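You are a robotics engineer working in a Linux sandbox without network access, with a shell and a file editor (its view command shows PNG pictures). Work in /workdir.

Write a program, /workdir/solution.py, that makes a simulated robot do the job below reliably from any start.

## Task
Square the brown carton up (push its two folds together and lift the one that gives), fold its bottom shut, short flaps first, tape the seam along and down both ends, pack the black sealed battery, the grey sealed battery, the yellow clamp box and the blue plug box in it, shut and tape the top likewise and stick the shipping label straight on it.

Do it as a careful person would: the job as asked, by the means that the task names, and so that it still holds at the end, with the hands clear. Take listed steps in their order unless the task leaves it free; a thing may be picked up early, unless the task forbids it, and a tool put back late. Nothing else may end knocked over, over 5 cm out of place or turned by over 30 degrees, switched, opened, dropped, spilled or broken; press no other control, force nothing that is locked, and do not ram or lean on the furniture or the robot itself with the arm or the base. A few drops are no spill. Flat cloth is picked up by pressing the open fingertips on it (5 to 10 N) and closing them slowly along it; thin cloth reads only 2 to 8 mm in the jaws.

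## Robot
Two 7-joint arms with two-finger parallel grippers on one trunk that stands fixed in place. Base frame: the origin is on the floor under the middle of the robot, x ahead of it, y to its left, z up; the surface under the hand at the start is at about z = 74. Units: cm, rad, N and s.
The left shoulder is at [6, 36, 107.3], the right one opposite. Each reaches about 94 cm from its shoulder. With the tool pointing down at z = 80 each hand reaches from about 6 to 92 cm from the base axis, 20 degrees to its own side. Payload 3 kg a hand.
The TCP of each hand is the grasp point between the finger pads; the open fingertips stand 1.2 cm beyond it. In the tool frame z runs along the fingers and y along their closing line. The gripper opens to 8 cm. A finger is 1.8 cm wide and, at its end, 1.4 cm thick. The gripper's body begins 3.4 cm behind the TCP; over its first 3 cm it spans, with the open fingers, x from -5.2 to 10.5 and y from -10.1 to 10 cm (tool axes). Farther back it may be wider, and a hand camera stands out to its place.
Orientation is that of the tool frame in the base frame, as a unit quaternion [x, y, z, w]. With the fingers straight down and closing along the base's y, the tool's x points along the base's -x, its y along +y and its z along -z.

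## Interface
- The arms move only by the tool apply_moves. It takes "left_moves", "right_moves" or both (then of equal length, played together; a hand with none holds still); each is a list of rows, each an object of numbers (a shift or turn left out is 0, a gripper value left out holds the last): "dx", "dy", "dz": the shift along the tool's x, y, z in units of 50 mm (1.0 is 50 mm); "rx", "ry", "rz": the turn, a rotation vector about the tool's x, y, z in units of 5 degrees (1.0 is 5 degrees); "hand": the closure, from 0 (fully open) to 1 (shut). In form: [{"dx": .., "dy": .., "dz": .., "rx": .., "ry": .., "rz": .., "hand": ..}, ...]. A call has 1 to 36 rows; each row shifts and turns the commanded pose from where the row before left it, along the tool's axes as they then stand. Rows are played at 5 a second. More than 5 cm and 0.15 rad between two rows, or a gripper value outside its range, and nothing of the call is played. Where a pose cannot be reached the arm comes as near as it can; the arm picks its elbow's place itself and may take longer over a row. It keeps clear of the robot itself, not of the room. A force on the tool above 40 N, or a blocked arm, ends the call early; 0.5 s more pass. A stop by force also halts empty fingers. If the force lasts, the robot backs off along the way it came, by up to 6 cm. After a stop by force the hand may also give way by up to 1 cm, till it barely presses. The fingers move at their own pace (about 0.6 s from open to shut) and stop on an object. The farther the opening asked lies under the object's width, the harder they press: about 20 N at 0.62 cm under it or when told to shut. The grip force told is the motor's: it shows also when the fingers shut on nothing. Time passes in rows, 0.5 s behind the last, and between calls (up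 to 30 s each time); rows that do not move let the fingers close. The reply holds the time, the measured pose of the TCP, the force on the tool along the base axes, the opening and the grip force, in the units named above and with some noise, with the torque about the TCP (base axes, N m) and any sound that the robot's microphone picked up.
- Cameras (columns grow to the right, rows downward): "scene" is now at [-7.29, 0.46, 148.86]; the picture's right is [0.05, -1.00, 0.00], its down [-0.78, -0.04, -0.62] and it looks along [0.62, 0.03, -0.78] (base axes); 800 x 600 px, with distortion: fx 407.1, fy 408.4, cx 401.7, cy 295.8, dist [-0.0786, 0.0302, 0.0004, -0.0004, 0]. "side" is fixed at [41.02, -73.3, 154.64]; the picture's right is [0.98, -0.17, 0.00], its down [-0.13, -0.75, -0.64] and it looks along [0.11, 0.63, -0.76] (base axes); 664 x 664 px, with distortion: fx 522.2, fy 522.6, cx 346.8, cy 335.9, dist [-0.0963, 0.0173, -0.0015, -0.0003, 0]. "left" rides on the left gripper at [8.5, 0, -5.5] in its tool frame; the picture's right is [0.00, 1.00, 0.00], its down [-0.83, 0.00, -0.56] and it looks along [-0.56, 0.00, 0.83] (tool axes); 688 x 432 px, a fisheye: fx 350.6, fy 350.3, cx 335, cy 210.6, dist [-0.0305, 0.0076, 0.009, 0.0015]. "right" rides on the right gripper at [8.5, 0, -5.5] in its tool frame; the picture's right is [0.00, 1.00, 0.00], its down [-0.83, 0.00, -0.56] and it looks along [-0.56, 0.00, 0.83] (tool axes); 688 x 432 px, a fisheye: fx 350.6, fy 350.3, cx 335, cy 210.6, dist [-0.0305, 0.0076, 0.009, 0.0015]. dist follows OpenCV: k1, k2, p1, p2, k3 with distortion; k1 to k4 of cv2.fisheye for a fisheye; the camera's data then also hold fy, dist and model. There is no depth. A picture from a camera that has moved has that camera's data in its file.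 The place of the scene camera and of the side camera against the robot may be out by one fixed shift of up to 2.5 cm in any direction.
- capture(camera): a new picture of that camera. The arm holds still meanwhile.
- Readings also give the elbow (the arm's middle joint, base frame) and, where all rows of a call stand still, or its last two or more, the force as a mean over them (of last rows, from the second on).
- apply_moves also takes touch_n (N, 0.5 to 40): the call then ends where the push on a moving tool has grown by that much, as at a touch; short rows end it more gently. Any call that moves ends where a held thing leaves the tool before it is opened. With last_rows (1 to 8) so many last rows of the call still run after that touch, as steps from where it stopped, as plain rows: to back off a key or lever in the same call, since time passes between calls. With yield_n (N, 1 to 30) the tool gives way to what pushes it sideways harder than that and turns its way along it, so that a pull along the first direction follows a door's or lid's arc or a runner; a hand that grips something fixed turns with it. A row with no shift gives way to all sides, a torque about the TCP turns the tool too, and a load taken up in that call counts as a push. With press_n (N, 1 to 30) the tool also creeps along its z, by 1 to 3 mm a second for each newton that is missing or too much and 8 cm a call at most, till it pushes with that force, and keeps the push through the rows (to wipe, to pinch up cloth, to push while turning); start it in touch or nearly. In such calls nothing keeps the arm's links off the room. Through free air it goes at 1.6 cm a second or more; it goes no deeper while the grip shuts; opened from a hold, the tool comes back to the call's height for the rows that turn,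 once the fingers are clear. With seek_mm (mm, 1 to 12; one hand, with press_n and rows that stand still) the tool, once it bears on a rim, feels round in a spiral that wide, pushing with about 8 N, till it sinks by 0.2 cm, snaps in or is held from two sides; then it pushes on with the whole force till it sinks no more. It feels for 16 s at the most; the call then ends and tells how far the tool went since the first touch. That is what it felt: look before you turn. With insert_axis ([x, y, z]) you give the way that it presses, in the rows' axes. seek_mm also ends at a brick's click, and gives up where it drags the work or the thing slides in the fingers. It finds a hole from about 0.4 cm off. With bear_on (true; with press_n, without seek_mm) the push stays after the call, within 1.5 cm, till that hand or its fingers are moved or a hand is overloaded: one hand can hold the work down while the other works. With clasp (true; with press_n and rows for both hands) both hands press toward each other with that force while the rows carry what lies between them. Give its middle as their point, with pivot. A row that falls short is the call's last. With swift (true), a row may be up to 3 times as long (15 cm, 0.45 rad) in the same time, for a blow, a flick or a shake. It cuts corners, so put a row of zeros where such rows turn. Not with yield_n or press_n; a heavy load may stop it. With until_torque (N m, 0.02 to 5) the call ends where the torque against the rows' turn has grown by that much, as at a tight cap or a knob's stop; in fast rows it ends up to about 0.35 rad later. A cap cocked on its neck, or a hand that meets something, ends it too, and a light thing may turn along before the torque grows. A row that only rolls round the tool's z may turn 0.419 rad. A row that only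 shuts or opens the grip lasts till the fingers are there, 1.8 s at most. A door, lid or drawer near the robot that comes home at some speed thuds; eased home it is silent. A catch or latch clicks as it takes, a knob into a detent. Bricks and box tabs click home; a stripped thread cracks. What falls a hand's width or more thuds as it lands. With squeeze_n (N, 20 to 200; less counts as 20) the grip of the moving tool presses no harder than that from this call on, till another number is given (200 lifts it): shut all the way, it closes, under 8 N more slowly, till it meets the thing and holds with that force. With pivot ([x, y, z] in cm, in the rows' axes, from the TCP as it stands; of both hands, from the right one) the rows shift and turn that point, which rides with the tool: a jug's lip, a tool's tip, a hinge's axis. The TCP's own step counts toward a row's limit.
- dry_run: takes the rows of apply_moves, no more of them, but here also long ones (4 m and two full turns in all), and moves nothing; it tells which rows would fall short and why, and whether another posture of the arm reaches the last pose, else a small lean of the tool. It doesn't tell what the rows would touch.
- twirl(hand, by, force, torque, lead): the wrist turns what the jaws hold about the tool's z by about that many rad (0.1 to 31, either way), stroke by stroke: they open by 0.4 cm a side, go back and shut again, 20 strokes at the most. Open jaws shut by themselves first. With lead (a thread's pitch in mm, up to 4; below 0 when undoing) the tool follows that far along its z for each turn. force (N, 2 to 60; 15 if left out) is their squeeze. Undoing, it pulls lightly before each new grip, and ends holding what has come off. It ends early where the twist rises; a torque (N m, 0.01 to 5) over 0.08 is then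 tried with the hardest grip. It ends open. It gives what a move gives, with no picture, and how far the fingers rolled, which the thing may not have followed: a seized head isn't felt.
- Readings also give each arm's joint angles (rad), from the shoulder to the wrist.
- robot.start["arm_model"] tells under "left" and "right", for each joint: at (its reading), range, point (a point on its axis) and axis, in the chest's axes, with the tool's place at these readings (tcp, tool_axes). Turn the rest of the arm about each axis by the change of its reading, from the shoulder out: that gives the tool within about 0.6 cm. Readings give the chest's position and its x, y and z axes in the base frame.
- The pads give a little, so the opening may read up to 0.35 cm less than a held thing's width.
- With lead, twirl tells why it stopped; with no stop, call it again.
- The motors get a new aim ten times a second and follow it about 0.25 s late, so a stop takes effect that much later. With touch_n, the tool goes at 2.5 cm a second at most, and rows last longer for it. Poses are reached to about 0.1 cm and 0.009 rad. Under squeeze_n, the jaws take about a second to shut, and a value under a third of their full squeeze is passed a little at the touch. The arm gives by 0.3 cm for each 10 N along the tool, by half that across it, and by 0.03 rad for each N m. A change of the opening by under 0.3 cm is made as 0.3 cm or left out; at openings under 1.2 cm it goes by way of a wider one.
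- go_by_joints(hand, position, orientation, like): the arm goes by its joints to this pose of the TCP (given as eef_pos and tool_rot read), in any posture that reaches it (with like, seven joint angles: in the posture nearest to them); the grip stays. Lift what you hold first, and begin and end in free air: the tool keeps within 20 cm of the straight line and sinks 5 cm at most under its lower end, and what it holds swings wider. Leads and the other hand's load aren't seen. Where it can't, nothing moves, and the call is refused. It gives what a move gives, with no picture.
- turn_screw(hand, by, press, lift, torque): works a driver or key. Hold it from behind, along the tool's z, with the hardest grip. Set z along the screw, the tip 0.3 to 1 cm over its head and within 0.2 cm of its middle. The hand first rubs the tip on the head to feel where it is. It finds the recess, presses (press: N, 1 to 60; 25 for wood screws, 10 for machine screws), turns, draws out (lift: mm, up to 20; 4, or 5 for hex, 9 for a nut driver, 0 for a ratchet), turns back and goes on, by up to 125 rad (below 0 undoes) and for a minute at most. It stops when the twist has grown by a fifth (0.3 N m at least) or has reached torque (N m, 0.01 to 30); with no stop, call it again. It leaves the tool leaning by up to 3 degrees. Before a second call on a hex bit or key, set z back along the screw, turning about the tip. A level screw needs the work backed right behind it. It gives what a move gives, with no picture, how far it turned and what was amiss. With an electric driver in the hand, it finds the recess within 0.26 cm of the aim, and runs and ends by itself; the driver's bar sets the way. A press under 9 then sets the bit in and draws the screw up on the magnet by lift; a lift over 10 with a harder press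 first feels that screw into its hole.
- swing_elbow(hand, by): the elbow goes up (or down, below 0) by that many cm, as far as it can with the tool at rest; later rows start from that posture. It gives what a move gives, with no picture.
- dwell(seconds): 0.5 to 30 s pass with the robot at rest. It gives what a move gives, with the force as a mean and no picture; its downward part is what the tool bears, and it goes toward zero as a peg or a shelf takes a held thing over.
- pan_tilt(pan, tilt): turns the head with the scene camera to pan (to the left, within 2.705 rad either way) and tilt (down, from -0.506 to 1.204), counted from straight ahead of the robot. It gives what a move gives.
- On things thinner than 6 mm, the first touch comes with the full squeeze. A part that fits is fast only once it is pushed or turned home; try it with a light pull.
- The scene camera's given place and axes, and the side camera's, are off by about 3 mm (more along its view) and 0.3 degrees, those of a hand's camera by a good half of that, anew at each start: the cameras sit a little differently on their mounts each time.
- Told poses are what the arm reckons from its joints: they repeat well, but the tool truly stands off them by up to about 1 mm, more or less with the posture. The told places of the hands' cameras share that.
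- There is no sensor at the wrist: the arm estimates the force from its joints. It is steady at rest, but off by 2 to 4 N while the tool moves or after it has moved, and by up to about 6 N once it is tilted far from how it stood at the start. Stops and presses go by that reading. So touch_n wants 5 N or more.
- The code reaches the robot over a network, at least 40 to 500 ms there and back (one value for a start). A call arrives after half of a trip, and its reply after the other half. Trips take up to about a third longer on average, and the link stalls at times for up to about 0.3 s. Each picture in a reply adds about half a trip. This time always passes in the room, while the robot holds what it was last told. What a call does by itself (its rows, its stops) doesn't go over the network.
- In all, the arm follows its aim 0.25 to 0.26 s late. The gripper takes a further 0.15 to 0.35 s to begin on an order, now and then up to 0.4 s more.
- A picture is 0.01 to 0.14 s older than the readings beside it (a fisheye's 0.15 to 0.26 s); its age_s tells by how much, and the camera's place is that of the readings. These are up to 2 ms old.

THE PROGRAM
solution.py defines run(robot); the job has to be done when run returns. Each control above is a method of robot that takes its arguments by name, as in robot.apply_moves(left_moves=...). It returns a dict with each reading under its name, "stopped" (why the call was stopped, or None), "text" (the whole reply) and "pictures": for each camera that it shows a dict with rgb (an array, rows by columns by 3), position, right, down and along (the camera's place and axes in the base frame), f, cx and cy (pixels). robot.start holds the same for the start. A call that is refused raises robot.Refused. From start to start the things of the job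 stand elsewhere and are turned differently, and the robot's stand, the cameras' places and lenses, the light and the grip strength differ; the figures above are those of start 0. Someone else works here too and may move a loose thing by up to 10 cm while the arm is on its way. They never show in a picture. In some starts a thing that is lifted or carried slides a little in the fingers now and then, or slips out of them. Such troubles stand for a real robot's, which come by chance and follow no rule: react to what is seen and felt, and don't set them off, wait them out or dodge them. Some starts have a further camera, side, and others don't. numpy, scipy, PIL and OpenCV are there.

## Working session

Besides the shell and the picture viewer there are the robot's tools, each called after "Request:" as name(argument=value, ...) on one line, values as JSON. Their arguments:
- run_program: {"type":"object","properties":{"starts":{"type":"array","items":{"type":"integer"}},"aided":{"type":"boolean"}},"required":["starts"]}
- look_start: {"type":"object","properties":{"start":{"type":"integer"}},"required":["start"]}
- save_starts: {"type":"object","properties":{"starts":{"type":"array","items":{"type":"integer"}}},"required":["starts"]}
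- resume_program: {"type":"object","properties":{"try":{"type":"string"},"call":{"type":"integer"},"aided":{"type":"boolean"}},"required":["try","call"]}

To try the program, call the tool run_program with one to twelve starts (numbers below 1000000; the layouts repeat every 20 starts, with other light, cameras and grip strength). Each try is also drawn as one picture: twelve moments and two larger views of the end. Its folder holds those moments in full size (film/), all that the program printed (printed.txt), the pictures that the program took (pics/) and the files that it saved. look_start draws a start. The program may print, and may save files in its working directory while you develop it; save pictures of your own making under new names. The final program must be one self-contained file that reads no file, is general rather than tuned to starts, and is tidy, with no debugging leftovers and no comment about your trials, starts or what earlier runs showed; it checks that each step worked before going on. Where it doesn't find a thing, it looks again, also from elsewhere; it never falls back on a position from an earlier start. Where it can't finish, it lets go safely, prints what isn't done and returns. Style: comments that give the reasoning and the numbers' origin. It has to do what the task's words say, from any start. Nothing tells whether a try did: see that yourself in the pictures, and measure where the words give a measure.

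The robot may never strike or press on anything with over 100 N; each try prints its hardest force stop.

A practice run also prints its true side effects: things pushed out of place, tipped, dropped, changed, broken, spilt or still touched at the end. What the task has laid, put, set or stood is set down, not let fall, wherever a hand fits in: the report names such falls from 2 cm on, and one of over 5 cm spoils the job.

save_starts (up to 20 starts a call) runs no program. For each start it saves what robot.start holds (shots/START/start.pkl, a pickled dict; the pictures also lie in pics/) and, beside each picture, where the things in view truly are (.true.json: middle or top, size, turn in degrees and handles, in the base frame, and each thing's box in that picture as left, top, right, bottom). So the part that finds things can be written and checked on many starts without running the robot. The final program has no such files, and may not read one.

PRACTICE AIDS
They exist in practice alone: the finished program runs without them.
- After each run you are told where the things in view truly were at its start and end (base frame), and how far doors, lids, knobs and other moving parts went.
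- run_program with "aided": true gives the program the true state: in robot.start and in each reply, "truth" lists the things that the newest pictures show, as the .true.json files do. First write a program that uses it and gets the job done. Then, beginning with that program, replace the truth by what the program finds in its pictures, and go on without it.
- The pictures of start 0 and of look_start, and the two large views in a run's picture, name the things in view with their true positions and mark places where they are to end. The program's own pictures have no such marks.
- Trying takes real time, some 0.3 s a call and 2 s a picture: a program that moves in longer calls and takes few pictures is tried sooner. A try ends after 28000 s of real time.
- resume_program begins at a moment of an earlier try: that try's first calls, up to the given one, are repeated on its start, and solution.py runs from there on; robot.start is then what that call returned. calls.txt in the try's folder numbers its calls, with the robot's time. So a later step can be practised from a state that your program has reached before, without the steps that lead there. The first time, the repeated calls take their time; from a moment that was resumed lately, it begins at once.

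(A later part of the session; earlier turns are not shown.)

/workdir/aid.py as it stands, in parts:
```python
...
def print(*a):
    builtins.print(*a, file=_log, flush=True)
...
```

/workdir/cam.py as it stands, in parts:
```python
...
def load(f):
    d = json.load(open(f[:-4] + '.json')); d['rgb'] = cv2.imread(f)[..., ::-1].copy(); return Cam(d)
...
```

```bash
cd /workdir; for s in 13 33 53 73; do echo == $s; cat runs/011_start$s/log.txt | cut -c1-220; done
```

```text
== 13
down C[36.8, 6.6, 74.2] y-91 t0 lw=2 rw=2 | [1.1, -0.9, 0.0] [0.1, -1.4, 2.0] 
 t=4.7 l [37.01, 20.12, 75.46] F[1.1, -0.9, 0.0] g3.99 r [36.24, -24.38, 75.73] F[0.1, -1.4, 2.0] g3.99 
touch C[36.8, 7.2, 74.2] y-91 t0 lw=2 rw=2 | [0.9, 0.2, 0.7] [1.4, -2.1, 1.4] stopped in row 9 (right hand): the force on the to
 t=7.1 l [37.03, 20.28, 75.47] F[0.9, 0.2, 0.7] g3.99 r [36.28, -23.04, 75.69] F[1.4, -2.1, 1.4] g3.99 stopped in row 9 (right hand): the force on the tool changed by as much as was asked; the commanded pose now lies on 
a0 28.321904463752897
2 C[36.8, 7.4, 74.2] y-91 t0 lw=2 rw=2 | [0.7, 4.9, 0.8] [1.6, -8.4, 0.3] 
2 C[36.8, 7.6, 74.2] y-91 t0 lw=2 rw=2 | [0.9, 10.7, 0.7] [2.0, -13.2, 0.0] 
7 C[36.8, 7.7, 74.2] y-91 t0 lw=6 rw=6 | [0.9, 11.9, -0.2] [1.4, -14.2, -0.1] 
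12 C[36.8, 7.6, 74.2] y-91 t0 lw=11 rw=11 | [0.9, 10.1, 0.1] [0.8, -12.3, 0.2] 
20 C[36.8, 7.4, 74.2] y-91 t0 lw=19 rw=19 | [0.6, 6.8, 0.1] [-0.2, -8.6, 0.3] 
35 C[36.8, 7.3, 74.2] y-91 t0 lw=34 rw=34 | [0.7, 4.3, -1.4] [1.4, -7.6, -0.2] 
shovel C[36.8, 7.9, 74.2] y-91 t0 lw=33 rw=33 | [1.0, 22.5, -0.9] [2.8, -31.8, 18.2] 
left tilt C[36.9, 8.1, 74.8] y-91 t3 lw=35 rw=35 | [1.8, 18.9, 0.0] [1.7, -28.0, 16.3] 
45 C[36.9, 8.2, 74.8] y-91 t3 lw=46 rw=46 | [1.5, 20.7, -0.3] [2.2, -28.3, 19.0] 
back 22 C[36.9, 8.2, 74.8] y-91 t3 lw=22 rw=22 | [2.1, 19.9, 1.0] [2.3, -22.9, 8.5] 
75 C[36.9, 8.4, 74.8] y-91 t3 lw=46 rw=46 | [0.6, 3.5, 0.4] [1.7, -5.1, 1.3] stopped in row 8 (right hand): the force on the to
back 35 C[37.1, 8.6, 74.8] y-91 t3 lw=65 rw=65 | [2.0, 1.3, -1.7] [1.0, -4.0, 0.5] stopped in row 6 (right hand): the force on the to
90 C[37.1, 9.2, 74.8] y-91 t3 lw=70 rw=70 | [2.3, 2.8, -0.9] [1.4, -3.4, 0.2] stopped in row 10 (right hand): the force on the t
back 45 C[37.4, 9.4, 74.6] y-90 t2 lw=39 rw=39 | [1.1, -1.3, 1.0] [2.6, -0.2, 0.4] 
== 33
down C[36.8, 6.6, 74.2] y-91 t0 lw=2 | [2.4, -0.9, 0.3] [0.9, 1.1, 1.6] 
 t=4.6 l [37.08, 20.08, 75.43] F[2.4, -0.9, 0.3] g3.99 r [36.23, -24.35, 75.65] F[0.9, 1.1, 1.6] g3.99 
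touch C[36.8, 7.2, 74.2] y-91 t0 lw=2 | [0.2, 0.1, -0.3] [0.9, -1.5, -1.0] stopped in row 8 (right hand): the force on the to
 t=7.0 l [37.08, 20.19, 75.44] F[0.2, 0.1, -0.3] g3.99 r [36.28, -23.04, 75.66] F[0.9, -1.5, -1.0] g3.99 stopped in row 8 (right hand): the force on the tool changed by as much as was asked; the commanded pose now lies o
a0 28.321670962367463
2 C[36.8, 7.3, 74.2] y-91 t0 lw=2 | [1.1, 2.4, -0.5] [0.6, -4.4, -1.2] 
7 C[36.8, 7.4, 74.6] y-91 t2 lw=2 | [0.9, 5.1, -0.9] [-0.8, -5.5, -1.3] 
7 C[36.8, 7.6, 74.2] y-91 t0 lw=6 | [2.2, 9.2, 0.2] [0.8, -10.8, -0.2] 
12 C[36.8, 7.5, 74.2] y-91 t0 lw=11 | [2.2, 8.2, -0.1] [1.0, -11.5, -1.4] 
20 C[36.8, 7.5, 74.4] y-91 t1 lw=16 | [2.6, 8.0, -0.4] [1.3, -8.8, -1.5] 
35 C[36.8, 7.2, 74.2] y-91 t0 lw=34 | [2.2, 3.9, -2.3] [3.5, -4.4, -0.7] 
shovel C[36.8, 7.9, 74.2] y-91 t0 lw=33 | [1.9, 19.4, -2.0] [0.1, -31.0, 15.2] 
left tilt C[36.8, 8.0, 74.3] y-91 t0 lw=32 | [1.7, 2.4, -0.7] [0.4, -3.0, 0.3] stopped in row 2 (left hand): the force on the too
45 C[36.8, 8.0, 74.2] y-91 t0 lw=43 | [1.6, 3.3, -0.5] [2.0, -6.9, -0.1] 
back 22 C[36.8, 8.0, 74.2] y-90 t0 lw=19 | [2.4, -1.1, -0.4] [0.2, -0.7, -1.1] 
75 C[36.8, 8.0, 74.2] y-90 t0 lw=8 | [3.0, -0.2, -0.4] [-0.1, -1.5, -1.2] 
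back 35 C[36.8, 8.0, 74.2] y-90 t0 lw=8 | [3.2, -0.3, -0.4] [-1.5, 2.6, -0.7] 
90 C[36.8, 8.0, 74.2] y-90 t0 lw=8 | [1.6, 0.0, -0.3] [0.5, -1.5, 1.2] 
back 45 C[36.8, 8.0, 74.2] y-90 t0 lw=8 | [2.5, -2.4, -1.0] [1.3, 1.5, -0.8] 
== 53
down C[36.8, 6.6, 74.2] y-91 t0 lw=2 rw=2 | [0.2, 0.3, -0.6] [-0.9, 1.2, 1.3] 
 t=4.4 l [37.06, 20.15, 75.49] F[0.2, 0.3, -0.6] g3.99 r [36.23, -24.27, 75.63] F[-0.9, 1.2, 1.3] g3.99 
touch C[36.7, 7.3, 74.2] y-91 t0 lw=2 rw=2 | [0.7, 1.0, -1.2] [1.1, 0.4, 1.2] stopped in row 9 (right hand): the force on the to
 t=6.8 l [37.09, 20.41, 75.48] F[0.7, 1.0, -1.2] g3.99 r [36.29, -22.95, 75.64] F[1.1, 0.4, 1.2] g3.99 stopped in row 9 (right hand): the force on the tool changed by as much as was asked; the commanded pose now lies on 
a0 28.23686892661283
2 C[36.7, 7.4, 74.2] y-91 t0 lw=2 rw=2 | [1.1, 3.3, -1.3] [-0.1, -2.0, 0.2] 
7 C[36.7, 7.5, 74.6] y-91 t2 lw=2 rw=2 | [1.1, 4.8, -2.0] [-1.3, -3.1, -1.9] 
7 C[36.7, 7.7, 74.3] y-91 t0 lw=6 rw=6 | [1.0, 9.5, -2.7] [-1.1, -8.5, 0.1] 
12 C[36.7, 7.6, 74.2] y-91 t0 lw=11 rw=11 | [1.0, 9.5, -2.7] [-0.8, -7.3, -0.2] 
20 C[36.7, 7.5, 74.4] y-91 t1 lw=17 rw=17 | [1.0, 7.7, -3.1] [-1.4, -5.8, 0.0] 
35 C[36.7, 7.3, 74.3] y-91 t0 lw=34 rw=34 | [1.0, 4.2, -3.2] [-0.9, -3.5, 0.4] 
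shovel C[36.8, 8.0, 74.2] y-91 t0 lw=33 rw=33 | [1.6, 20.3, -3.7] [-1.1, -22.8, 16.1] 
left tilt C[36.8, 8.1, 74.8] y-91 t3 lw=36 rw=36 | [-0.9, 17.2, -4.0] [-2.5, -21.3, 15.2] 
45 C[36.8, 8.1, 74.8] y-91 t3 lw=47 rw=47 | [-0.2, 16.7, -4.0] [-2.5, -20.3, 17.9] 
back 22 C[36.9, 8.1, 74.8] y-91 t3 lw=23 rw=23 | [0.0, 16.2, -3.1] [-0.3, -16.4, 7.7] 
75 C[36.7, 7.4, 77.6] y-91 t10 lw=64 rw=64 | [1.3, -0.9, -3.7] [-0.2, 3.1, 2.0] 
back 35 C[36.7, 8.0, 74.2] y-91 t0 lw=35 rw=35 | [0.4, -0.4, -0.2] [-0.1, 3.8, 1.7] 
90 C[36.9, 9.6, 79.5] y-91 t26 lw=40 rw=40 | [0.9, 20.9, -0.4] [-0.9, -23.3, 13.9] 
back 45 C[36.8, 8.0, 75.4] y-91 t6 lw=34 rw=34 | [-1.3, -1.5, -0.8] [-1.1, 2.8, 0.1] 
== 73
down C[36.8, 6.6, 74.2] y-91 t0 lw=2 rw=2 | [1.5, -0.9, 0.4] [-0.5, -0.3, 1.6] 
 t=5.0 l [36.99, 20.12, 75.5] F[1.5, -0.9, 0.4] g4.00 r [36.2, -24.16, 75.61] F[-0.5, -0.3, 1.6] g4.00 
touch C[36.7, 7.3, 74.2] y-91 t0 lw=2 rw=2 | [1.1, 1.1, 0.3] [0.7, -2.4, 0.7] stopped in row 9 (right hand): the force on the to
 t=7.7 l [36.98, 20.33, 75.48] F[1.1, 1.1, 0.3] g4.00 r [36.27, -22.83, 75.63] F[0.7, -2.4, 0.7] g4.00 stopped in row 9 (right hand): the force on the tool changed by as much as was asked; the commanded pose now lies on 
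a0 28.258201278609583
2 C[36.8, 7.4, 74.2] y-91 t0 lw=2 rw=2 | [0.1, 2.7, 0.6] [-0.4, -4.3, 0.0] 
7 C[36.8, 7.5, 74.6] y-91 t2 lw=2 rw=2 | [0.5, 4.9, -0.3] [0.7, -5.0, -0.8] 
7 C[36.8, 7.7, 74.6] y-91 t2 lw=2 rw=2 | [0.7, 10.3, 0.1] [0.3, -12.3, 0.0] 
12 C[36.8, 7.8, 75.0] y-91 t4 lw=2 rw=2 | [1.1, 11.1, 0.2] [-0.2, -14.4, -0.2] 
20 C[36.8, 7.9, 75.7] y-91 t7 lw=2 rw=2 | [1.0, 13.5, 0.9] [-0.2, -15.4, 0.6] 
35 C[36.8, 8.5, 76.9] y-91 t13 lw=2 rw=2 | [1.9, 27.4, 0.3] [-1.0, -31.5, 6.1] 
```

View /workdir/start0/pics/000_scene.png

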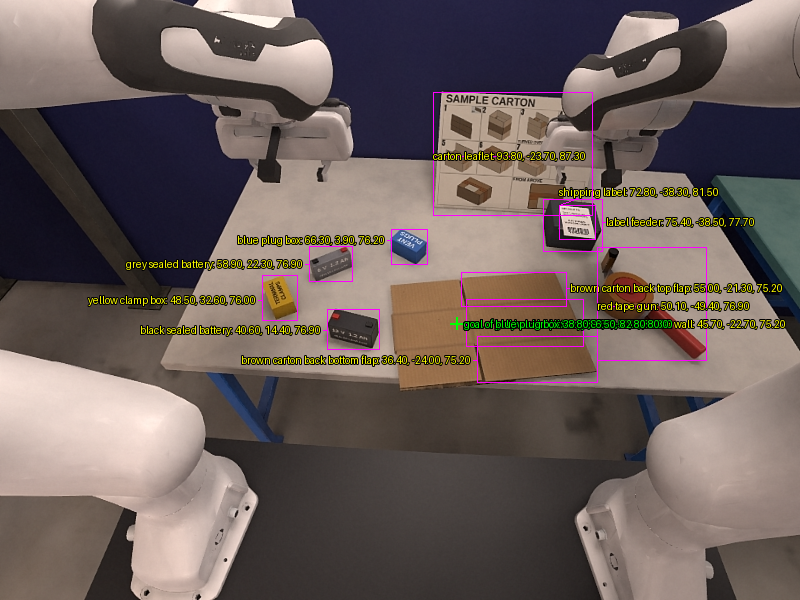

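```bash
cd /workdir; ls runs/011_start13 runs/011_start13/film; cat runs/011_start13/calls.txt | cut -c1-150; cat shots/0/pics/*scene*.true.json | head -150; ls v pics | head -60
```

```text
runs/011_start13:
calls.txt
film
film.png
log.txt
pics
printed.txt
solution.py

runs/011_start13/film:
00_0s.png
01_7s.png
02_7s.png
03_13s.png
04_13s.png
05_20s.png
06_20s.png
07_25s.png
08_25s.png
09_32s.png
10_32s.png
11_32s.png
1 3.8 s apply_moves
2 4.7 s apply_moves
3 7.1 s apply_moves
4 8.0 s apply_moves
5 8.9 s apply_moves
6 10.1 s apply_moves
7 11.4 s apply_moves
8 12.9 s apply_moves
9 15.0 s apply_moves
10 17.6 s apply_moves
11 19.6 s apply_moves
12 20.6 s apply_moves
13 22.5 s apply_moves
14 24.6 s apply_moves
15 26.4 s apply_moves
16 28.9 s apply_moves
17 31.8 s apply_moves
{"time_s": 0.0, "things": [{"name": "brown carton", "centre": [43.2, -5.8, 74.2], "size": [24.0, 10.1, 0.4], "yaw": -82.0, "tilt": 0, "foot_top_z": [74.0, 74.3]}, {"name": "black sealed battery", "centre": [40.6, 14.4, 76.9], "size": [9.7, 4.3, 5.8], "yaw": 77.0, "tilt": 0, "foot_top_z": [74.0, 79.8], "box": [327, 309, 379, 349]}, {"name": "brown carton inside", "top": [38.8, -6.5, 82.8], "size": [22.8, 15.8], "yaw": -82.0}, {"name": "grey sealed battery", "centre": [58.9, 22.3, 76.9], "size": [9.7, 2.5, 5.8], "yaw": -57.0, "tilt": 0, "foot_top_z": [74.0, 79.8], "box": [309, 246, 352, 281]}, {"name": "yellow clamp box", "centre": [48.5, 32.6, 76.0], "size": [8.5, 5.0, 4.0], "yaw": 30.0, "tilt": 0, "foot_top_z": [74.0, 78.0], "box": [262, 275, 297, 320]}, {"name": "blue plug box", "centre": [66.3, 3.9, 76.2], "size": [8.0, 4.5, 4.5], "yaw": 57.0, "tilt": 0, "foot_top_z": [74.0, 78.5], "box": [391, 229, 427, 264]}, {"name": "shipping label", "centre": [72.8, -38.3, 81.5], "size": [7.6, 11.4, 0.0], "yaw":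 -95.0, "tilt": 0, "foot_top_z": [81.4, 81.6], "box": [559, 205, 595, 239]}, {"name": "brown carton right top flap", "centre": [55.1, -24.8, 74.5], "handles": [[58.5, -24.3, 74.5]], "moves": "turns", "axis": [0.14, -0.99, 0.03], "pivot": [50.8, -25.5, 74.5], "now": -0.0, "shut_open": [90.0, 0.0]}, {"name": "brown carton back top flap", "centre": [55.0, -21.3, 75.2], "handles": [[58.4, -20.8, 75.2]], "moves": "turns", "axis": [-0.14, 0.99, 0.0], "pivot": [50.7, -21.9, 75.2], "now": 0.0, "shut_open": [90.0, 0.0], "box": [461, 272, 566, 306]}, {"name": "label feeder", "centre": [75.4, -38.5, 77.7], "size": [12.0, 11.8, 7.5], "yaw": -95.0, "tilt": 0, "foot_top_z": [74.0, 81.5], "box": [543, 199, 602, 251]}, {"name": "brown carton right wall", "centre": [46.2, -26.2, 74.5], "moves": "turns", "axis": [-0.99, -0.14, 0.0], "pivot": [44.9, -17.7, 74.3], "now": 2.0, "shut_open": [90.0, 0.0]}, {"name": "red tape gun", "centre": [50.1, -49.4, 76.9], "size": [30.7, 12.5, 5.8], "yaw": 31.0, "tilt": 0, "foot_top_z": [74.0, 79.8], "handles": [[43.0, -55.8, 76.9]], "box": [597, 247, 706, 360]}, {"name": "brown carton back wall", "centre": [45.7, -22.7, 75.2], "moves": "turns", "axis": [-0.99, -0.14, 0.0], "pivot": [47.4, -34.5, 75.0], "now": 178.0, "shut_open": [90.0, 0.0], "box": [466, 299, 583, 346]}, {"name": "brown carton right bottom flap", "centre": [37.3, -27.4, 74.5], "handles": [[33.4, -25.2, 74.4]], "moves": "turns", "axis": [-0.14, 0.99, -0.03], "pivot": [41.5, -26.8, 74.5], "now": -0.0, "shut_open": [90.0, 0.0]}, {"name": "brown carton back bottom flap", "centre": [36.4, -24.0, 75.2], "handles": [[33.5, -28.4, 75.2]], "moves": "turns", "axis": [0.14, -0.99, 0.0], "pivot": [40.7, -23.4, 75.2], "now": 0.0, "shut_open": [90.0, 0.0], "box": [477, 336, 597, 382]}, {"name": "carton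 leaflet", "centre": [93.8, -23.7, 87.3], "size": [42.0, 19.3, 26.5], "yaw": -91.0, "tilt": 0, "foot_top_z": [74.0, 100.5], "box": [433, 92, 592, 215]}]}pics:

v:
a.png
all.png
b.png
```

```bash
cd /workdir; for d in runs/00*; do echo $d $(ls $d/pics/*.png 2>/dev/null | wc -l) $(ls $d/pics/*.png 2>/dev/null | xargs -n1 basename | tr '\n' ' ' | cut -c1-400); done; cat rv.py mont.py cam.py; cat e1.py | head -60
```

```text
runs/002_start0 12 000_left.png 000_right.png 000_scene.png 000_side.png 003_right.png 006_right.png 008_right.png 011_right.png 013_right.png 015_right.png 017_side.png 018_scene.png
runs/003_start0 16 000_left.png 000_right.png 000_scene.png 000_side.png 003_right.png 006_right.png 008_right.png 011_right.png 013_right.png 016_right.png 018_right.png 021_right.png 023_right.png 026_right.png 028_left.png 031_left.png
runs/004_start0 11 000_left.png 000_right.png 000_scene.png 000_side.png 004_left.png 006_left.png 009_left.png 011_left.png 014_left.png 017_left.png 018_scene.png
runs/005_start0 17 000_left.png 000_right.png 000_scene.png 000_side.png 004_side.png 005_scene.png 009_side.png 012_side.png 014_side.png 016_side.png 019_side.png 021_side.png 022_scene.png 028_side.png 029_scene.png 035_side.png 036_scene.png
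runs/006_start13 11 000_left.png 000_right.png 000_scene.png 000_side.png 004_scene.png 014_scene.png 016_scene.png 022_side.png 023_scene.png 030_side.png 031_scene.png
runs/007_start13 6 000_left.png 000_right.png 000_scene.png 000_side.png 011_scene.png 019_scene.png
runs/007_start17 6 000_left.png 000_right.png 000_scene.png 000_side.png 011_scene.png 019_scene.png
runs/008_start0 11 000_left.png 000_right.png 000_scene.png 000_side.png 004_right.png 006_right.png 008_right.png 011_right.png 013_right.png 016_right.png 017_side.png
runs/008_start1 13 000_left.png 000_right.png 000_scene.png 000_side.png 002_right.png 010_right.png 014_right.png 015_scene.png 019_right.png 020_scene.png 022_right.png 023_scene.png 024_left.png
runs/008_start13 6 000_left.png 000_right.png 000_scene.png 000_side.png 011_scene.png 020_scene.png
runs/009_start0 13 000_left.png 000_right.png 000_scene.png 000_side.png 005_right.png 008_right.png 011_right.png 014_right.png 016_right.png 018_right.png 021_right.png 024_right.png 026_right.png
runs/009_start1 7 000_left.png 000_right.png 000_scene.png 000_side.png 016_scene.png 025_scene.png 034_scene.png
runs/009_start13 6 000_left.png 000_right.png 000_scene.png 000_side.png 016_scene.png 025_scene.png
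import sys,glob,cv2,numpy as np,os
# usage: rv.py out cols width rot pattern...   (latest run if run='L')
def latest(k=0): return sorted(glob.glob('runs/*'))[-1-k]
if __name__=='__main__':
    from mont import mont
    run=sys.argv[1]; run=latest() if run=='L' else glob.glob('runs/'+run+'*')[0]
    cols=int(sys.argv[2]); w=int(sys.argv[3]) or None
    fs=[]
    for p in sys.argv[4:]: fs+=sorted(glob.glob(run+'/'+p))
    print(run,[os.path.basename(f) for f in fs])
    mont(fs,'v/a.png',cols,w)
import sys, cv2, numpy as np
def mont(files, out, cols=3, w=None, crop=None):
    ims=[]
    for f in files:
        im=cv2.imread(f)
        if crop: im=im[crop[1]:crop[3],crop[0]:crop[2]]
        if w: im=cv2.resize(im,(w,int(im.shape[0]*w/im.shape[1])),interpolation=cv2.INTER_AREA if w<im.shape[1] else cv2.INTER_CUBIC)
        im=im.copy()
        cv2.putText(im,f[-28:],(3,14),0,0.45,(0,255,255),1)
        ims.append(im)
    H=max(i.shape[0] for i in ims); W=max(i.shape[1] for i in ims)
    rows=(len(ims)+cols-1)//cols
    M=np.zeros((rows*H,cols*W,3),np.uint8)
    for k,i in enumerate(ims):
        M[k//cols*H:k//cols*H+i.shape[0],k%cols*W:k%cols*W+i.shape[1]]=i
    cv2.imwrite(out,M)
if __name__=='__main__':
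    mont(sys.argv[4:],sys.argv[1],int(sys.argv[2]),int(sys.argv[3]) or None)
import json, cv2, numpy as np
class Cam:
    def __init__(s, d):
        s.p = np.array(d['position'], float)
        s.R = np.array([d['right'], d['down'], d['along']], float)
        s.K = np.array([[d['f'], 0, d['cx']], [0, d.get('fy', d['f']), d['cy']], [0, 0, 1.0]])
        s.fish = d.get('model') == 'fisheye'
        s.D = np.array(d.get('dist', [0] * 5), float)
        s.rgb = d.get('rgb')
    def project(s, P):
        P = np.asarray(P, float); c = (P.reshape(-1, 3) - s.p) @ s.R.T
        if s.fish:
            r = np.hypot(c[:, 0], c[:, 1]) + 1e-9; t = np.arctan2(r, c[:, 2]); k = s.D
            td = t * (1 + k[0] * t**2 + k[1] * t**4 + k[2] * t**6 + k[3] * t**8)
            x, y = c[:, 0] * td / r, c[:, 1] * td / r
        else:
            z = np.maximum(c[:, 2], 1e-3); a, b = c[:, 0] / z, c[:, 1] / z; r2 = a * a + b * b; k1, k2, p1, p2, k3 = s.D
            g = 1 + k1 * r2 + k2 * r2**2 + k3 * r2**3
            x = a * g + 2 * p1 * a * b + p2 * (r2 + 2 * a * a); y = b * g + p1 * (r2 + 2 * b * b) + 2 * p2 * a * b
        return np.stack([s.K[0, 0] * x + s.K[0, 2], s.K[1, 1] * y + s.K[1, 2]], -1).reshape(P.shape[:-1] + (2,))
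    def rays(s, uv):
        uv = np.asarray(uv, float).reshape(-1, 1, 2)
        n = (cv2.fisheye.undistortPoints(uv, s.K, s.D) if s.fish else cv2.undistortPoints(uv, s.K, s.D)).reshape(-1, 2)
        d = np.c_[n, np.ones(len(n))] @ s.R
        return d / np.linalg.norm(d, axis=1, keepdims=True)
    def on_plane(s, uv, p0, n=(0, 0, 1)):
        if np.isscalar(p0): p0 = np.array([0, 0, p0])
        d = s.rays(uv); n = np.asarray(n, float)
        return s.p + d * (((p0 - s.p) @ n) / (d @ n))[:, None]
    def ortho(s, o, ex, ey, w, h, res=0.1):
        """picture of the plane through o; columns along ex, rows along ey, centred"""
        a, b = np.meshgrid((np.arange(int(w / res)) + .5) * res - w / 2, (np.arange(int(h / res)) + .5) * res - h / 2)
        uv = s.project(np.asarray(o, float) + a[..., None] * np.asarray(ex, float) + b[..., None] * np.asarray(ey, float)).astype(np.float32)
        return cv2.remap(s.rgb, uv[..., 0], uv[..., 1], cv2.INTER_CUBIC)
def load(f):
    d = json.load(open(f[:-4] + '.json')); d['rgb'] = cv2.imread(f)[..., ::-1].copy(); return Cam(d)
def grid(im, w, h, res, step=1):
    im = im.copy(); o = im.copy()
    for a in np.arange(-int(w/2/step)*step, w/2, step):
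        x = int(round((a + w / 2) / res)); cv2.line(o, (x, 0), (x, im.shape[0]), (0, 255, 255) if a % 5 == 0 else (0, 120, 0), 1)
        if a % 5 == 0: cv2.putText(im, str(int(a)), (x + 2, 12), 0, .45, (255, 255, 0), 1);cv2.putText(o, str(int(a)), (x + 2, 12), 0, .45, (255, 255, 0), 1)
    for a in np.arange(-int(h/2/step)*step, h/2, step):
        y = int(round((a + h / 2) / res)); cv2.line(o, (0, y), (im.shape[1], y), (0, 255, 255) if a % 5 == 0 else (0, 120, 0), 1)
        if a % 5 == 0: cv2.putText(im, str(int(a)), (2, y - 2), 0, .45, (255, 255, 0), 1);cv2.putText(o, str(int(a)), (2, y - 2), 0, .45, (255, 255, 0), 1)
    return cv2.addWeighted(im, .65, o, .35, 0)
def save(f, im): cv2.imwrite(f, im[..., ::-1])
def run(robot):
    b = Bot(robot)
    def lk(h,c,t,ux):
        b.go(**{h:look_pose(V(*c), V(*t), V(*ux))}); b.show(); b.snap(h)
    b.go(left=(V(50,30,105),DOWN), right=(V(50,-15,98),DOWN))
    lk('left',(48,20,108),(48,-15,106),(0,0,1))
    b.grip('right',1)
    b.snap('left')
    b.go(right=(V(50,-15,98),rot(Z,-90)@DOWN))
    b.snap('left')
    b.grip('right',0)
    b.snap('left')
    b.go(right=(V(50,-15,98),rot(Z,90)@DOWN))
    b.snap('left')
    b.go(right=(V(50,-10,108),frame(Y,x=Z)))
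    b.snap('left')
    b.snap('scene')
    print(b.last['text'])
```

```bash
cd /workdir; python3 rv.py 003 3 0 'pics/01[3-9]*t.png' 'pics/02*.png' 'pics/031*.png'; cp v/a.png v/b.png; python3 rv.py 002 3 0 'pics/00[3-9]*t.png' 'pics/01*right.png'
```

```text
runs/003_start0 ['013_right.png', '016_right.png', '018_right.png', '021_right.png', '023_right.png', '026_right.png', '028_left.png', '031_left.png']
runs/002_start0 ['003_right.png', '006_right.png', '008_right.png', '011_right.png', '013_right.png', '015_right.png']
```

View /workdir/v/a.png

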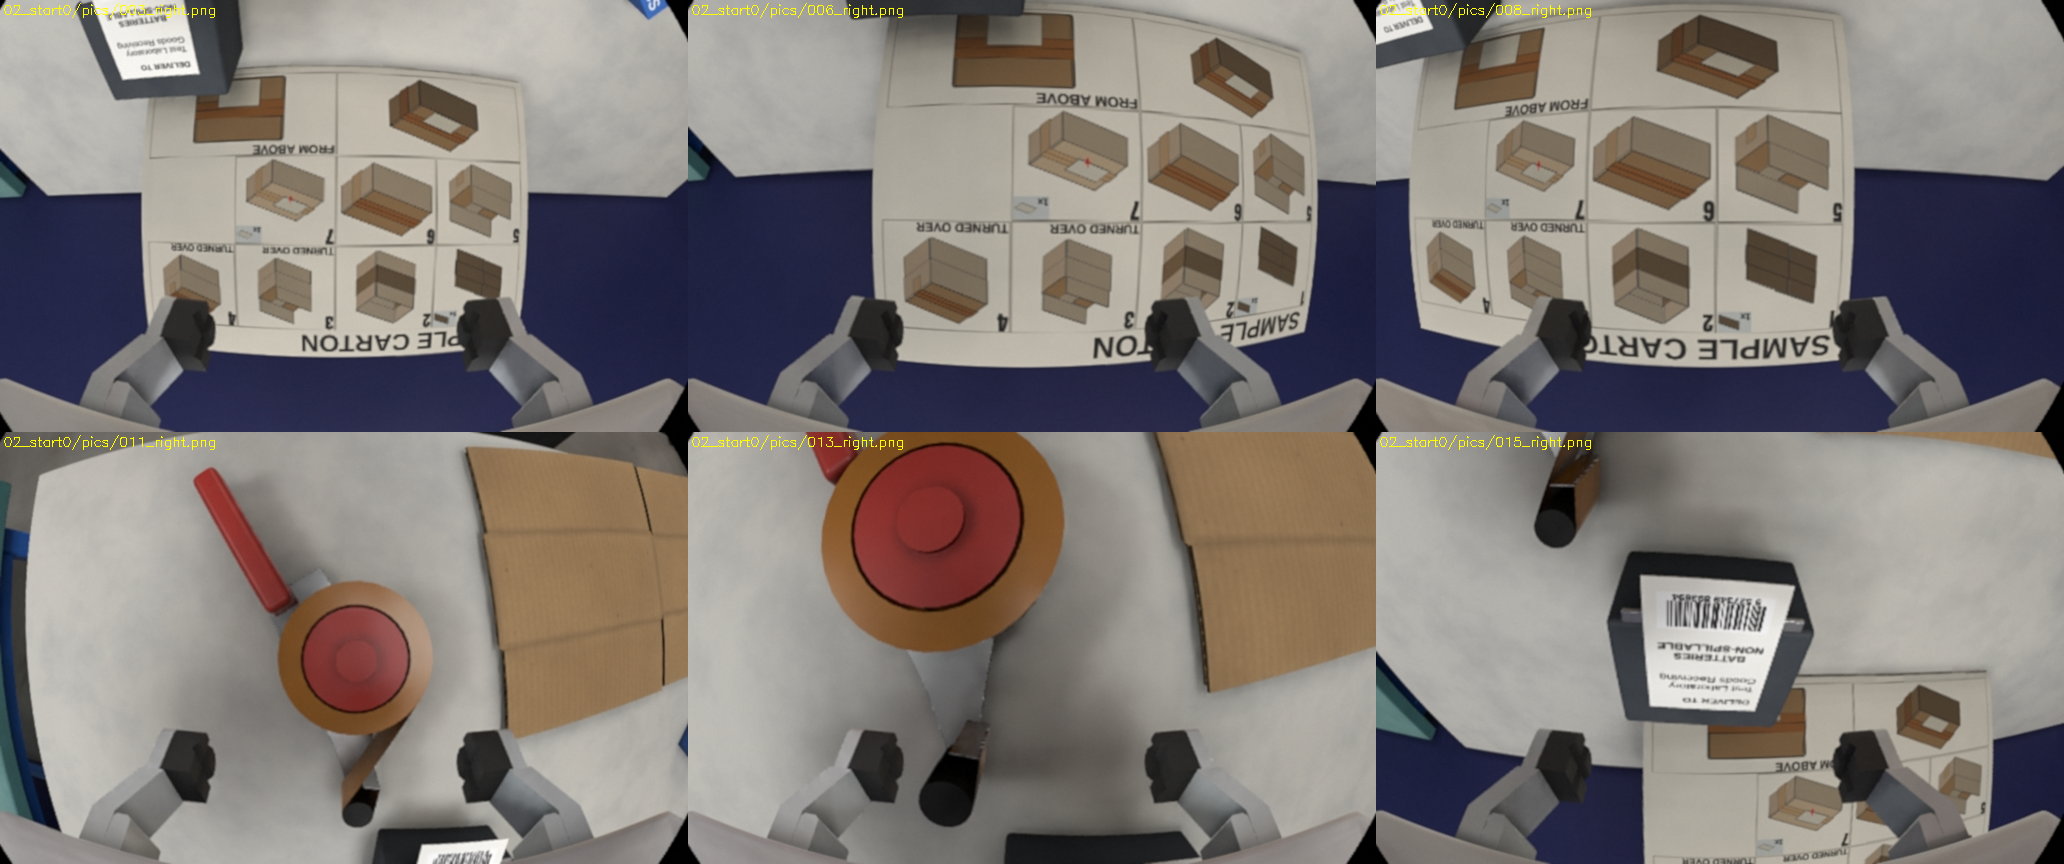

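View /workdir/v/b.png

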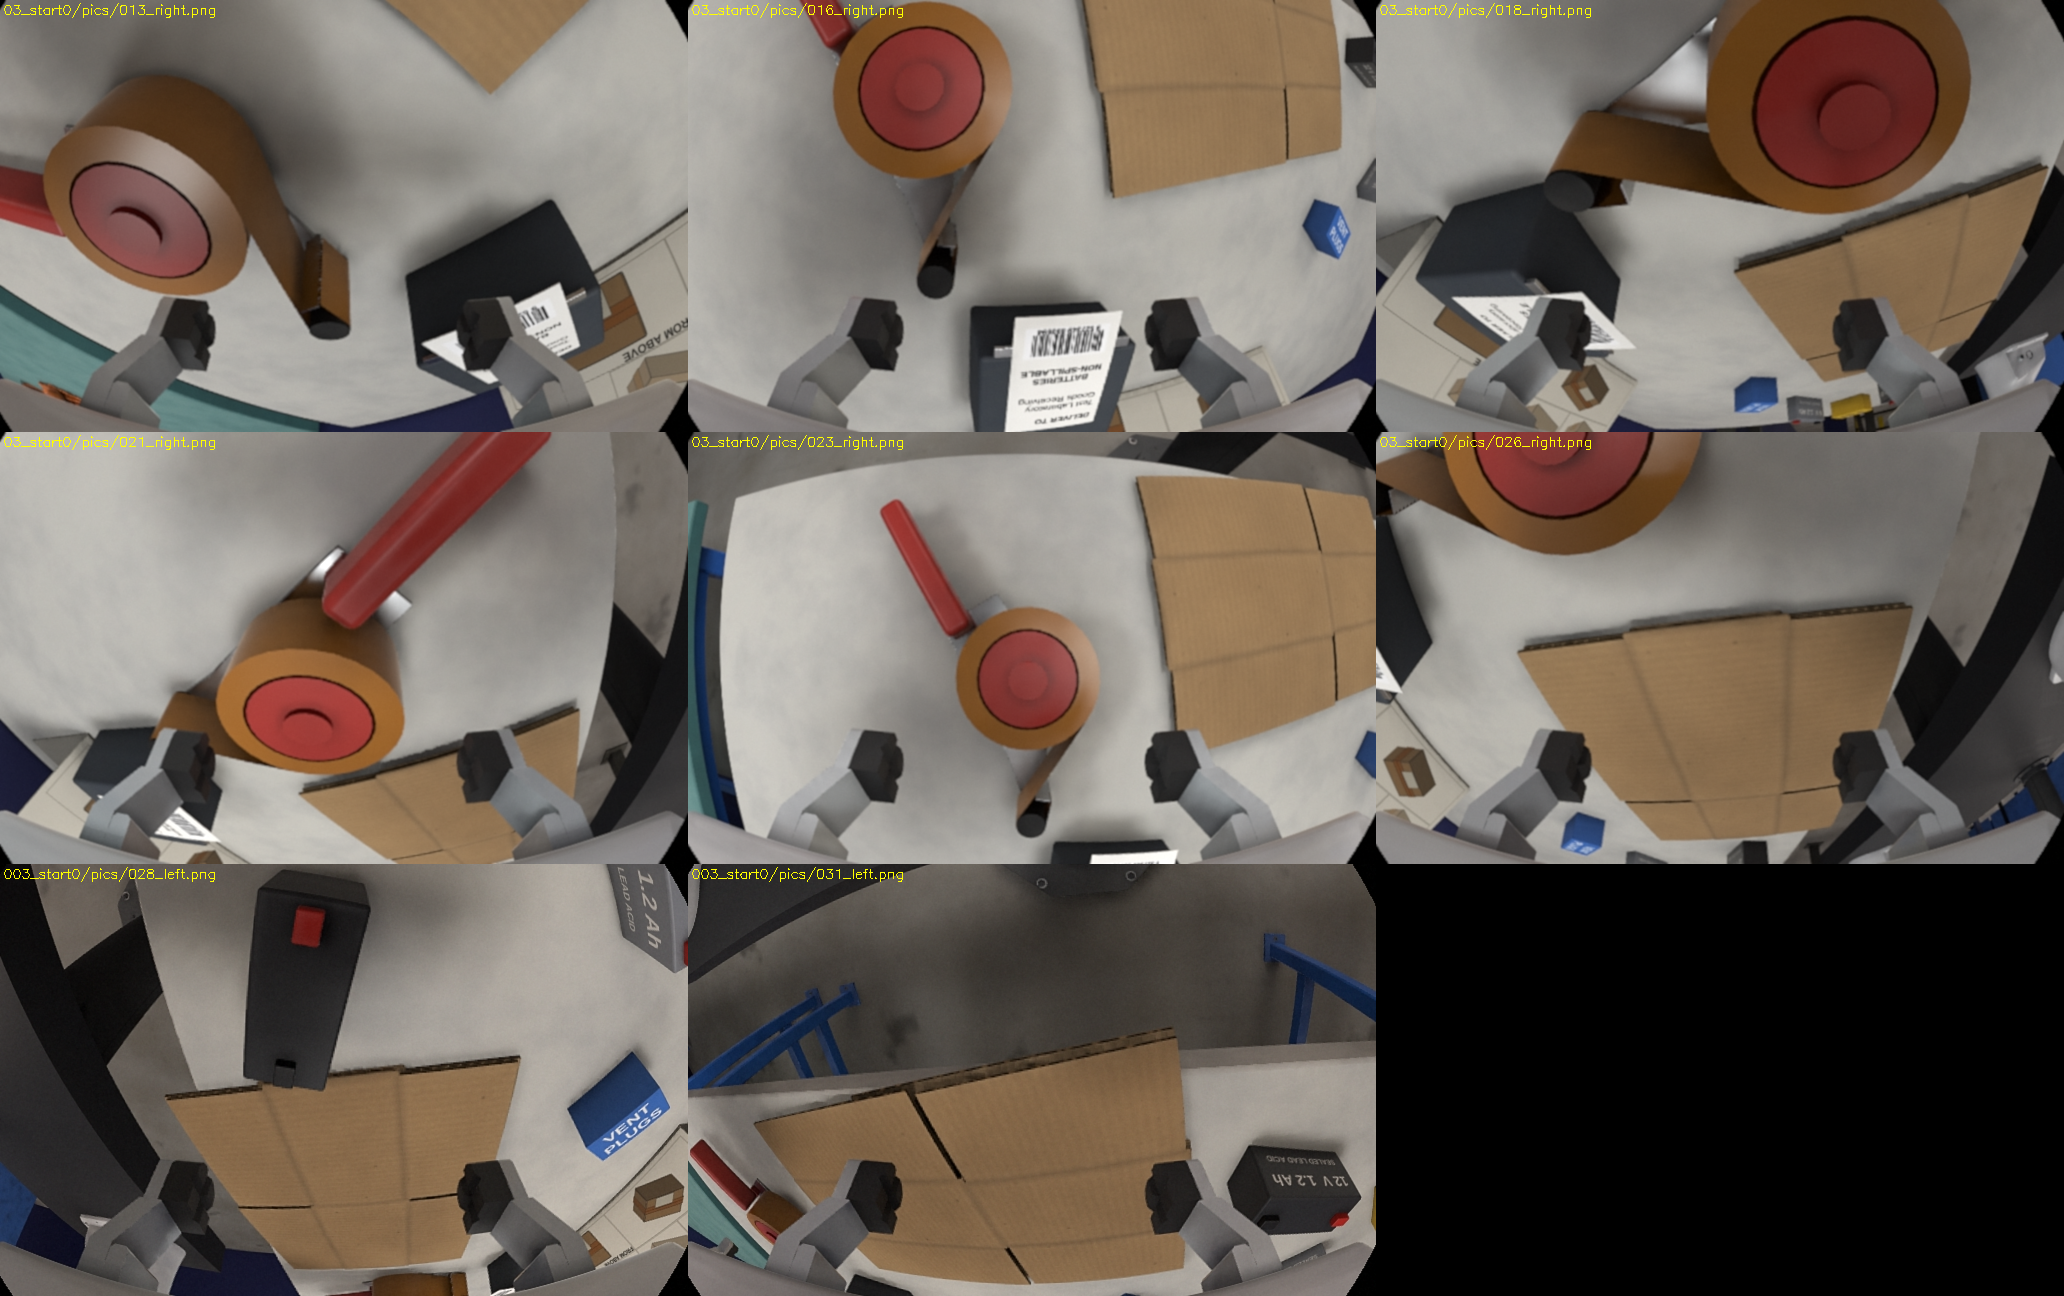

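```bash
cd /workdir; python3 -c "
import pickle,json
s=pickle.load(open('shots/0/start.pkl','rb'))
print([k for k in s])
print(json.dumps(s['arm_model'])[:3000])
for i in range(20):
    s=pickle.load(open('shots/%d/start.pkl'%i,'rb'))
    print(i,s['chest position'],s['left_eef_pos'],s['right_eef_pos'],s['head pan, tilt'], list(s['pictures']), s['arm_model']['left']['joints'][0]['point'] if 'joints' in s['arm_model']['left'] else '')
"
```

```text
['stopped', 'text', 'time_s', 'left_eef_pos', 'left_tool_rot', 'left_force', 'left_wrist_torque', 'left_finger_gap', 'left_finger_force', 'left_joint angles', 'left_elbow', 'right_eef_pos', 'right_tool_rot', 'right_force', 'right_wrist_torque', 'right_finger_gap', 'right_finger_force', 'right_joint angles', 'right_elbow', 'chest position', 'chest axes', 'head pan, tilt', 'pictures', 'arm_model']
{"left": {"at": [0.16354, -0.3269, 0.13142, 2.35602, 0.04695, 1.11003, 0.26738], "range": [[-2.86234, 2.86234], [-1.72788, 1.72788], [-2.86234, 2.86234], [0.10472, 3.03687], [-2.86234, 2.86234], [-0.57596, 3.12414], [-3.64774, 2.07694]], "point": [[6.0, 36.0, 0.0], [6.0, 36.0, 0.0], [-4.01, 37.65, 29.93], [3.45, 35.32, 32.55], [40.06, 24.9, 22.87], [40.06, 24.9, 22.87], [48.55, 22.57, 12.18]], "axis": [[0.0, 0.0, -1.0], [0.1629, 0.9866, 0.0], [0.3169, -0.0523, -0.947], [0.2839, 0.9579, 0.0421], [-0.8641, 0.2366, 0.4443], [0.2641, 0.9645, 0.0], [-0.0003, 0.0001, 1.0]], "slides": [false, false, false, false, false, false, false], "tcp": [48.56, 22.57, 2.18], "tool_axes": [[-1.0, -0.0002, -0.0003], [-0.0002, 1.0, -0.0001], [0.0003, -0.0001, -1.0]]}, "right": {"at": [0.08779, 0.07191, 0.01082, 2.11482, -0.00087, 0.95452, 0.09896], "range": [[-2.86234, 2.86234], [-1.72788, 1.72788], [-2.86234, 2.86234], [0.10472, 3.03687], [-2.86234, 2.86234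], [-0.57596, 3.12414], [-3.64774, 2.07694]], "point": [[6.0, -36.0, 0.0], [6.0, -36.0, 0.0], [8.26, -35.8, 31.52], [16.45, -34.99, 30.93], [52.38, -31.42, 15.48], [52.38, -31.42, 15.48], [61.15, -30.55, 4.78]], "axis": [[0.0, 0.0, 1.0], [-0.0877, 0.9961, 0.0], [0.0715, 0.0063, 0.9974], [-0.0985, 0.9951, 0.0008], [0.8123, 0.0809, -0.5776], [-0.099, 0.9951, 0.0001], [0.0005, 0.0001, -1.0]], "slides": [false, false, false, false, false, false, false], "tcp": [61.15, -30.55, -5.22], "tool_axes": [[-1.0, -0.0003, -0.0005], [-0.0003, 1.0, 0.0001], [0.0005, 0.0001, -1.0]]}}
0 [0.0, -0.0, 107.31] [48.56, 22.57, 109.46] [61.15, -30.54, 102.09] [0.052, 0.897] ['scene', 'right', 'left', 'side'] 
1 [-0.02, 0.01, 107.29] [44.05, 40.78, 102.38] [53.97, -10.58, 100.99] [0.173, 0.958] ['scene', 'right', 'left', 'side'] 
2 [0.02, -0.0, 107.31] [52.66, 40.82, 102.75] [63.13, -4.36, 99.72] [0.131, 0.874] ['scene', 'right', 'left', 'side'] 
3 [0.01, 0.01, 107.32] [51.6, 30.75, 106.38] [62.4, -14.39, 100.21] [-0.07, 1.031] ['scene', 'right', 'left', 'side'] 
4 [0.0, -0.01, 107.3] [54.08, 34.37, 107.6] [48.19, -5.53, 100.08] [0.017, 0.908] ['scene', 'right', 'left', 'side'] 
5 [0.01, 0.02, 107.3] [51.78, 44.62, 110.11] [60.46, -1.57, 110.18] [0.194, 0.815] ['scene', 'right', 'left', 'side'] 
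6 [0.01, -0.01, 107.31] [55.28, 30.23, 102.0] [57.48, -14.04, 100.13] [0.045, 0.834] ['scene', 'right', 'left', 'side'] 
7 [0.01, -0.01, 107.31] [49.14, 32.8, 104.65] [48.22, -5.3, 102.01] [-0.002, 0.906] ['scene', 'right', 'left', 'side'] 
8 [0.02, 0.0, 107.29] [46.71, 42.17, 104.79] [40.87, -3.92, 109.58] [0.12, 0.805] ['scene', 'right', 'left', 'side'] 
9 [0.01, 0.0, 107.3] [39.45, 54.39, 101.92] [48.36, 3.97, 103.39] [0.227, 0.897] ['scene', 'right', 'left', 'side'] 
10 [0.01, 0.02, 107.31] [61.87, 30.28, 99.8] [59.95, -21.52, 101.52] [-0.007, 0.813] ['scene', 'right', 'left', 'side'] 
11 [0.0, -0.0, 107.3] [42.47, 36.35, 105.35] [48.13, -6.14, 104.21] [0.082, 0.873] ['scene', 'right', 'left', 'side'] 
12 [-0.0, -0.01, 107.3] [55.87, 38.76, 102.75] [55.41, -15.09, 104.89] [-0.037, 0.935] ['scene', 'right', 'left', 'side'] 
13 [0.01, 0.01, 107.31] [52.47, 41.07, 99.75] [57.82, -3.47, 106.31] [-0.012, 1.033] ['scene', 'right', 'left', 'side'] 
14 [0.01, 0.01, 107.28] [45.44, 33.55, 101.13] [52.63, -8.47, 101.56] [0.129, 0.906] ['scene', 'right', 'left', 'side'] 
15 [-0.0, -0.0, 107.29] [44.8, 31.77, 105.04] [56.51, -11.26, 106.06] [-0.021, 0.88] ['scene', 'right', 'left', 'side'] 
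16 [0.0, 0.01, 107.3] [55.2, 30.94, 108.76] [68.01, -11.92, 107.99] [0.227, 0.864] ['scene', 'right', 'left', 'side'] 
17 [-0.0, 0.01, 107.29] [52.47, 35.98, 108.34] [48.06, -6.74, 103.66] [0.065, 0.672] ['scene', 'right', 'left', 'side'] 
18 [-0.01, -0.0, 107.29] [61.95, 28.03, 104.81] [59.52, -17.2, 109.14] [-0.033, 0.819] ['scene', 'right', 'left', 'side'] 
19 [-0.01, -0.01, 107.3] [53.25, 43.86, 105.57] [53.26, -4.05, 104.7] [-0.007, 0.906] ['scene', 'right', 'left', 'side'] 
```

```bash
cd /workdir; python3 -c "
import json,glob
for i in range(20):
    T={}
    for f in glob.glob('shots/%d/pics/*.true.json'%i):
        for t in json.load(open(f))['things']: T[t['name']]=t
    print(i,*['%s(%.0f,%.0f,%d)'%(k,T[n]['centre'][0],T[n]['centre'][1],T[n]['yaw']) if n in T else k+'-' for k,n in [('C','brown carton'),('K','black sealed battery'),('G','grey sealed battery'),('Y','yellow clamp box'),('B','blue plug box'),('gun','red tape gun'),('F','label feeder'),('L','carton leaflet')]])
"
```

```text
0 C(43,-6,-82) K(41,14,77) G(59,22,-57) Y(48,33,30) B(66,4,57) gun(50,-49,31) F(75,-38,-95) L(94,-24,-91)
1 C(43,8,-83) K(45,27,-179) G(38,40,81) Y(64,16,167) B(65,40,139) gun(39,-35,34) F(66,-34,-91) L(83,4,-83)
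2 C(44,8,-74) K(48,29,-165) G(35,42,-62) Y(45,41,171) B(60,32,115) gun- F(70,-28,-86) L(88,3,-91)
3 C(39,6,-95) K(69,19,-55) G(33,28,-74) Y(43,34,-144) B(55,25,-166) gun- F(64,-36,-86) L(86,-14,-93)
4 C(54,3,-123) K(35,24,66) G(56,28,121) Y(41,39,85) B(68,31,101) gun- F- L-
5 C(49,13,-86) K(54,33,175) G(73,33,-49) Y(46,51,40) B(70,17,-33) gun- F(73,-25,-90) L(93,0,-90)
6 C- K(42,25,-150) G(49,36,26) Y(71,17,-66) B(65,41,56) gun- F- L-
7 C(37,11,-91) K(37,28,174) G(62,24,141) Y(60,-9,127) B(49,42,-10) gun- F- L-
8 C- K(48,28,173) G(84,40,170) Y(64,36,-4) B(46,44,9) gun- F- L-
9 C(44,19,-46) K(52,38,144) G(61,40,-100) Y(55,54,160) B(36,44,-127) gun- F(65,-23,-90) L-
10 C(55,-9,-102) K(80,-2,-48) G(53,15,143) Y(45,31,62) B(58,36,30) gun- F- L-
11 C(44,7,-93) K(67,30,137) G(51,24,-164) Y(66,15,-17) B(42,38,81) gun- F- L-
12 C(36,-3,-73) K(40,17,-160) G(39,28,-99) Y(53,24,46) B(58,36,-6) gun(40,-44,36) F(65,-38,-93) L(79,-5,-85)
13 C(37,7,-91) K(50,42,51) G(61,35,50) Y(39,39,98) B(64,12,13) gun- F(63,-35,-90) L(83,-10,-90)
14 C(42,1,13) K(34,20,173) G(47,31,138) Y(48,43,80) B(70,34,-115) gun- F(65,-28,-91) L-
15 C(46,2,-61) K(43,25,-86) G(62,26,-92) Y(72,12,63) B(52,37,149) gun- F- L-
16 C(52,9,-57) K(45,43,-89) G(73,21,62) Y(75,6,-44) B(69,36,-73) gun(50,-36,35) F(74,-22,-90) L(95,7,-94)
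17 C(58,8,-90) K(63,36,-64) G(58,47,5) Y(78,18,23) B(76,40,-89) gun(54,-36,35) F- L-
18 C(58,-2,-90) K(77,8,119) G(55,15,-11) Y(68,37,-178) B(45,19,90) gun- F- L-
19 C(38,12,-77) K(52,35,65) G(35,32,175) Y(68,12,-94) B(67,31,131) gun- F- L(84,-0,-87)
```

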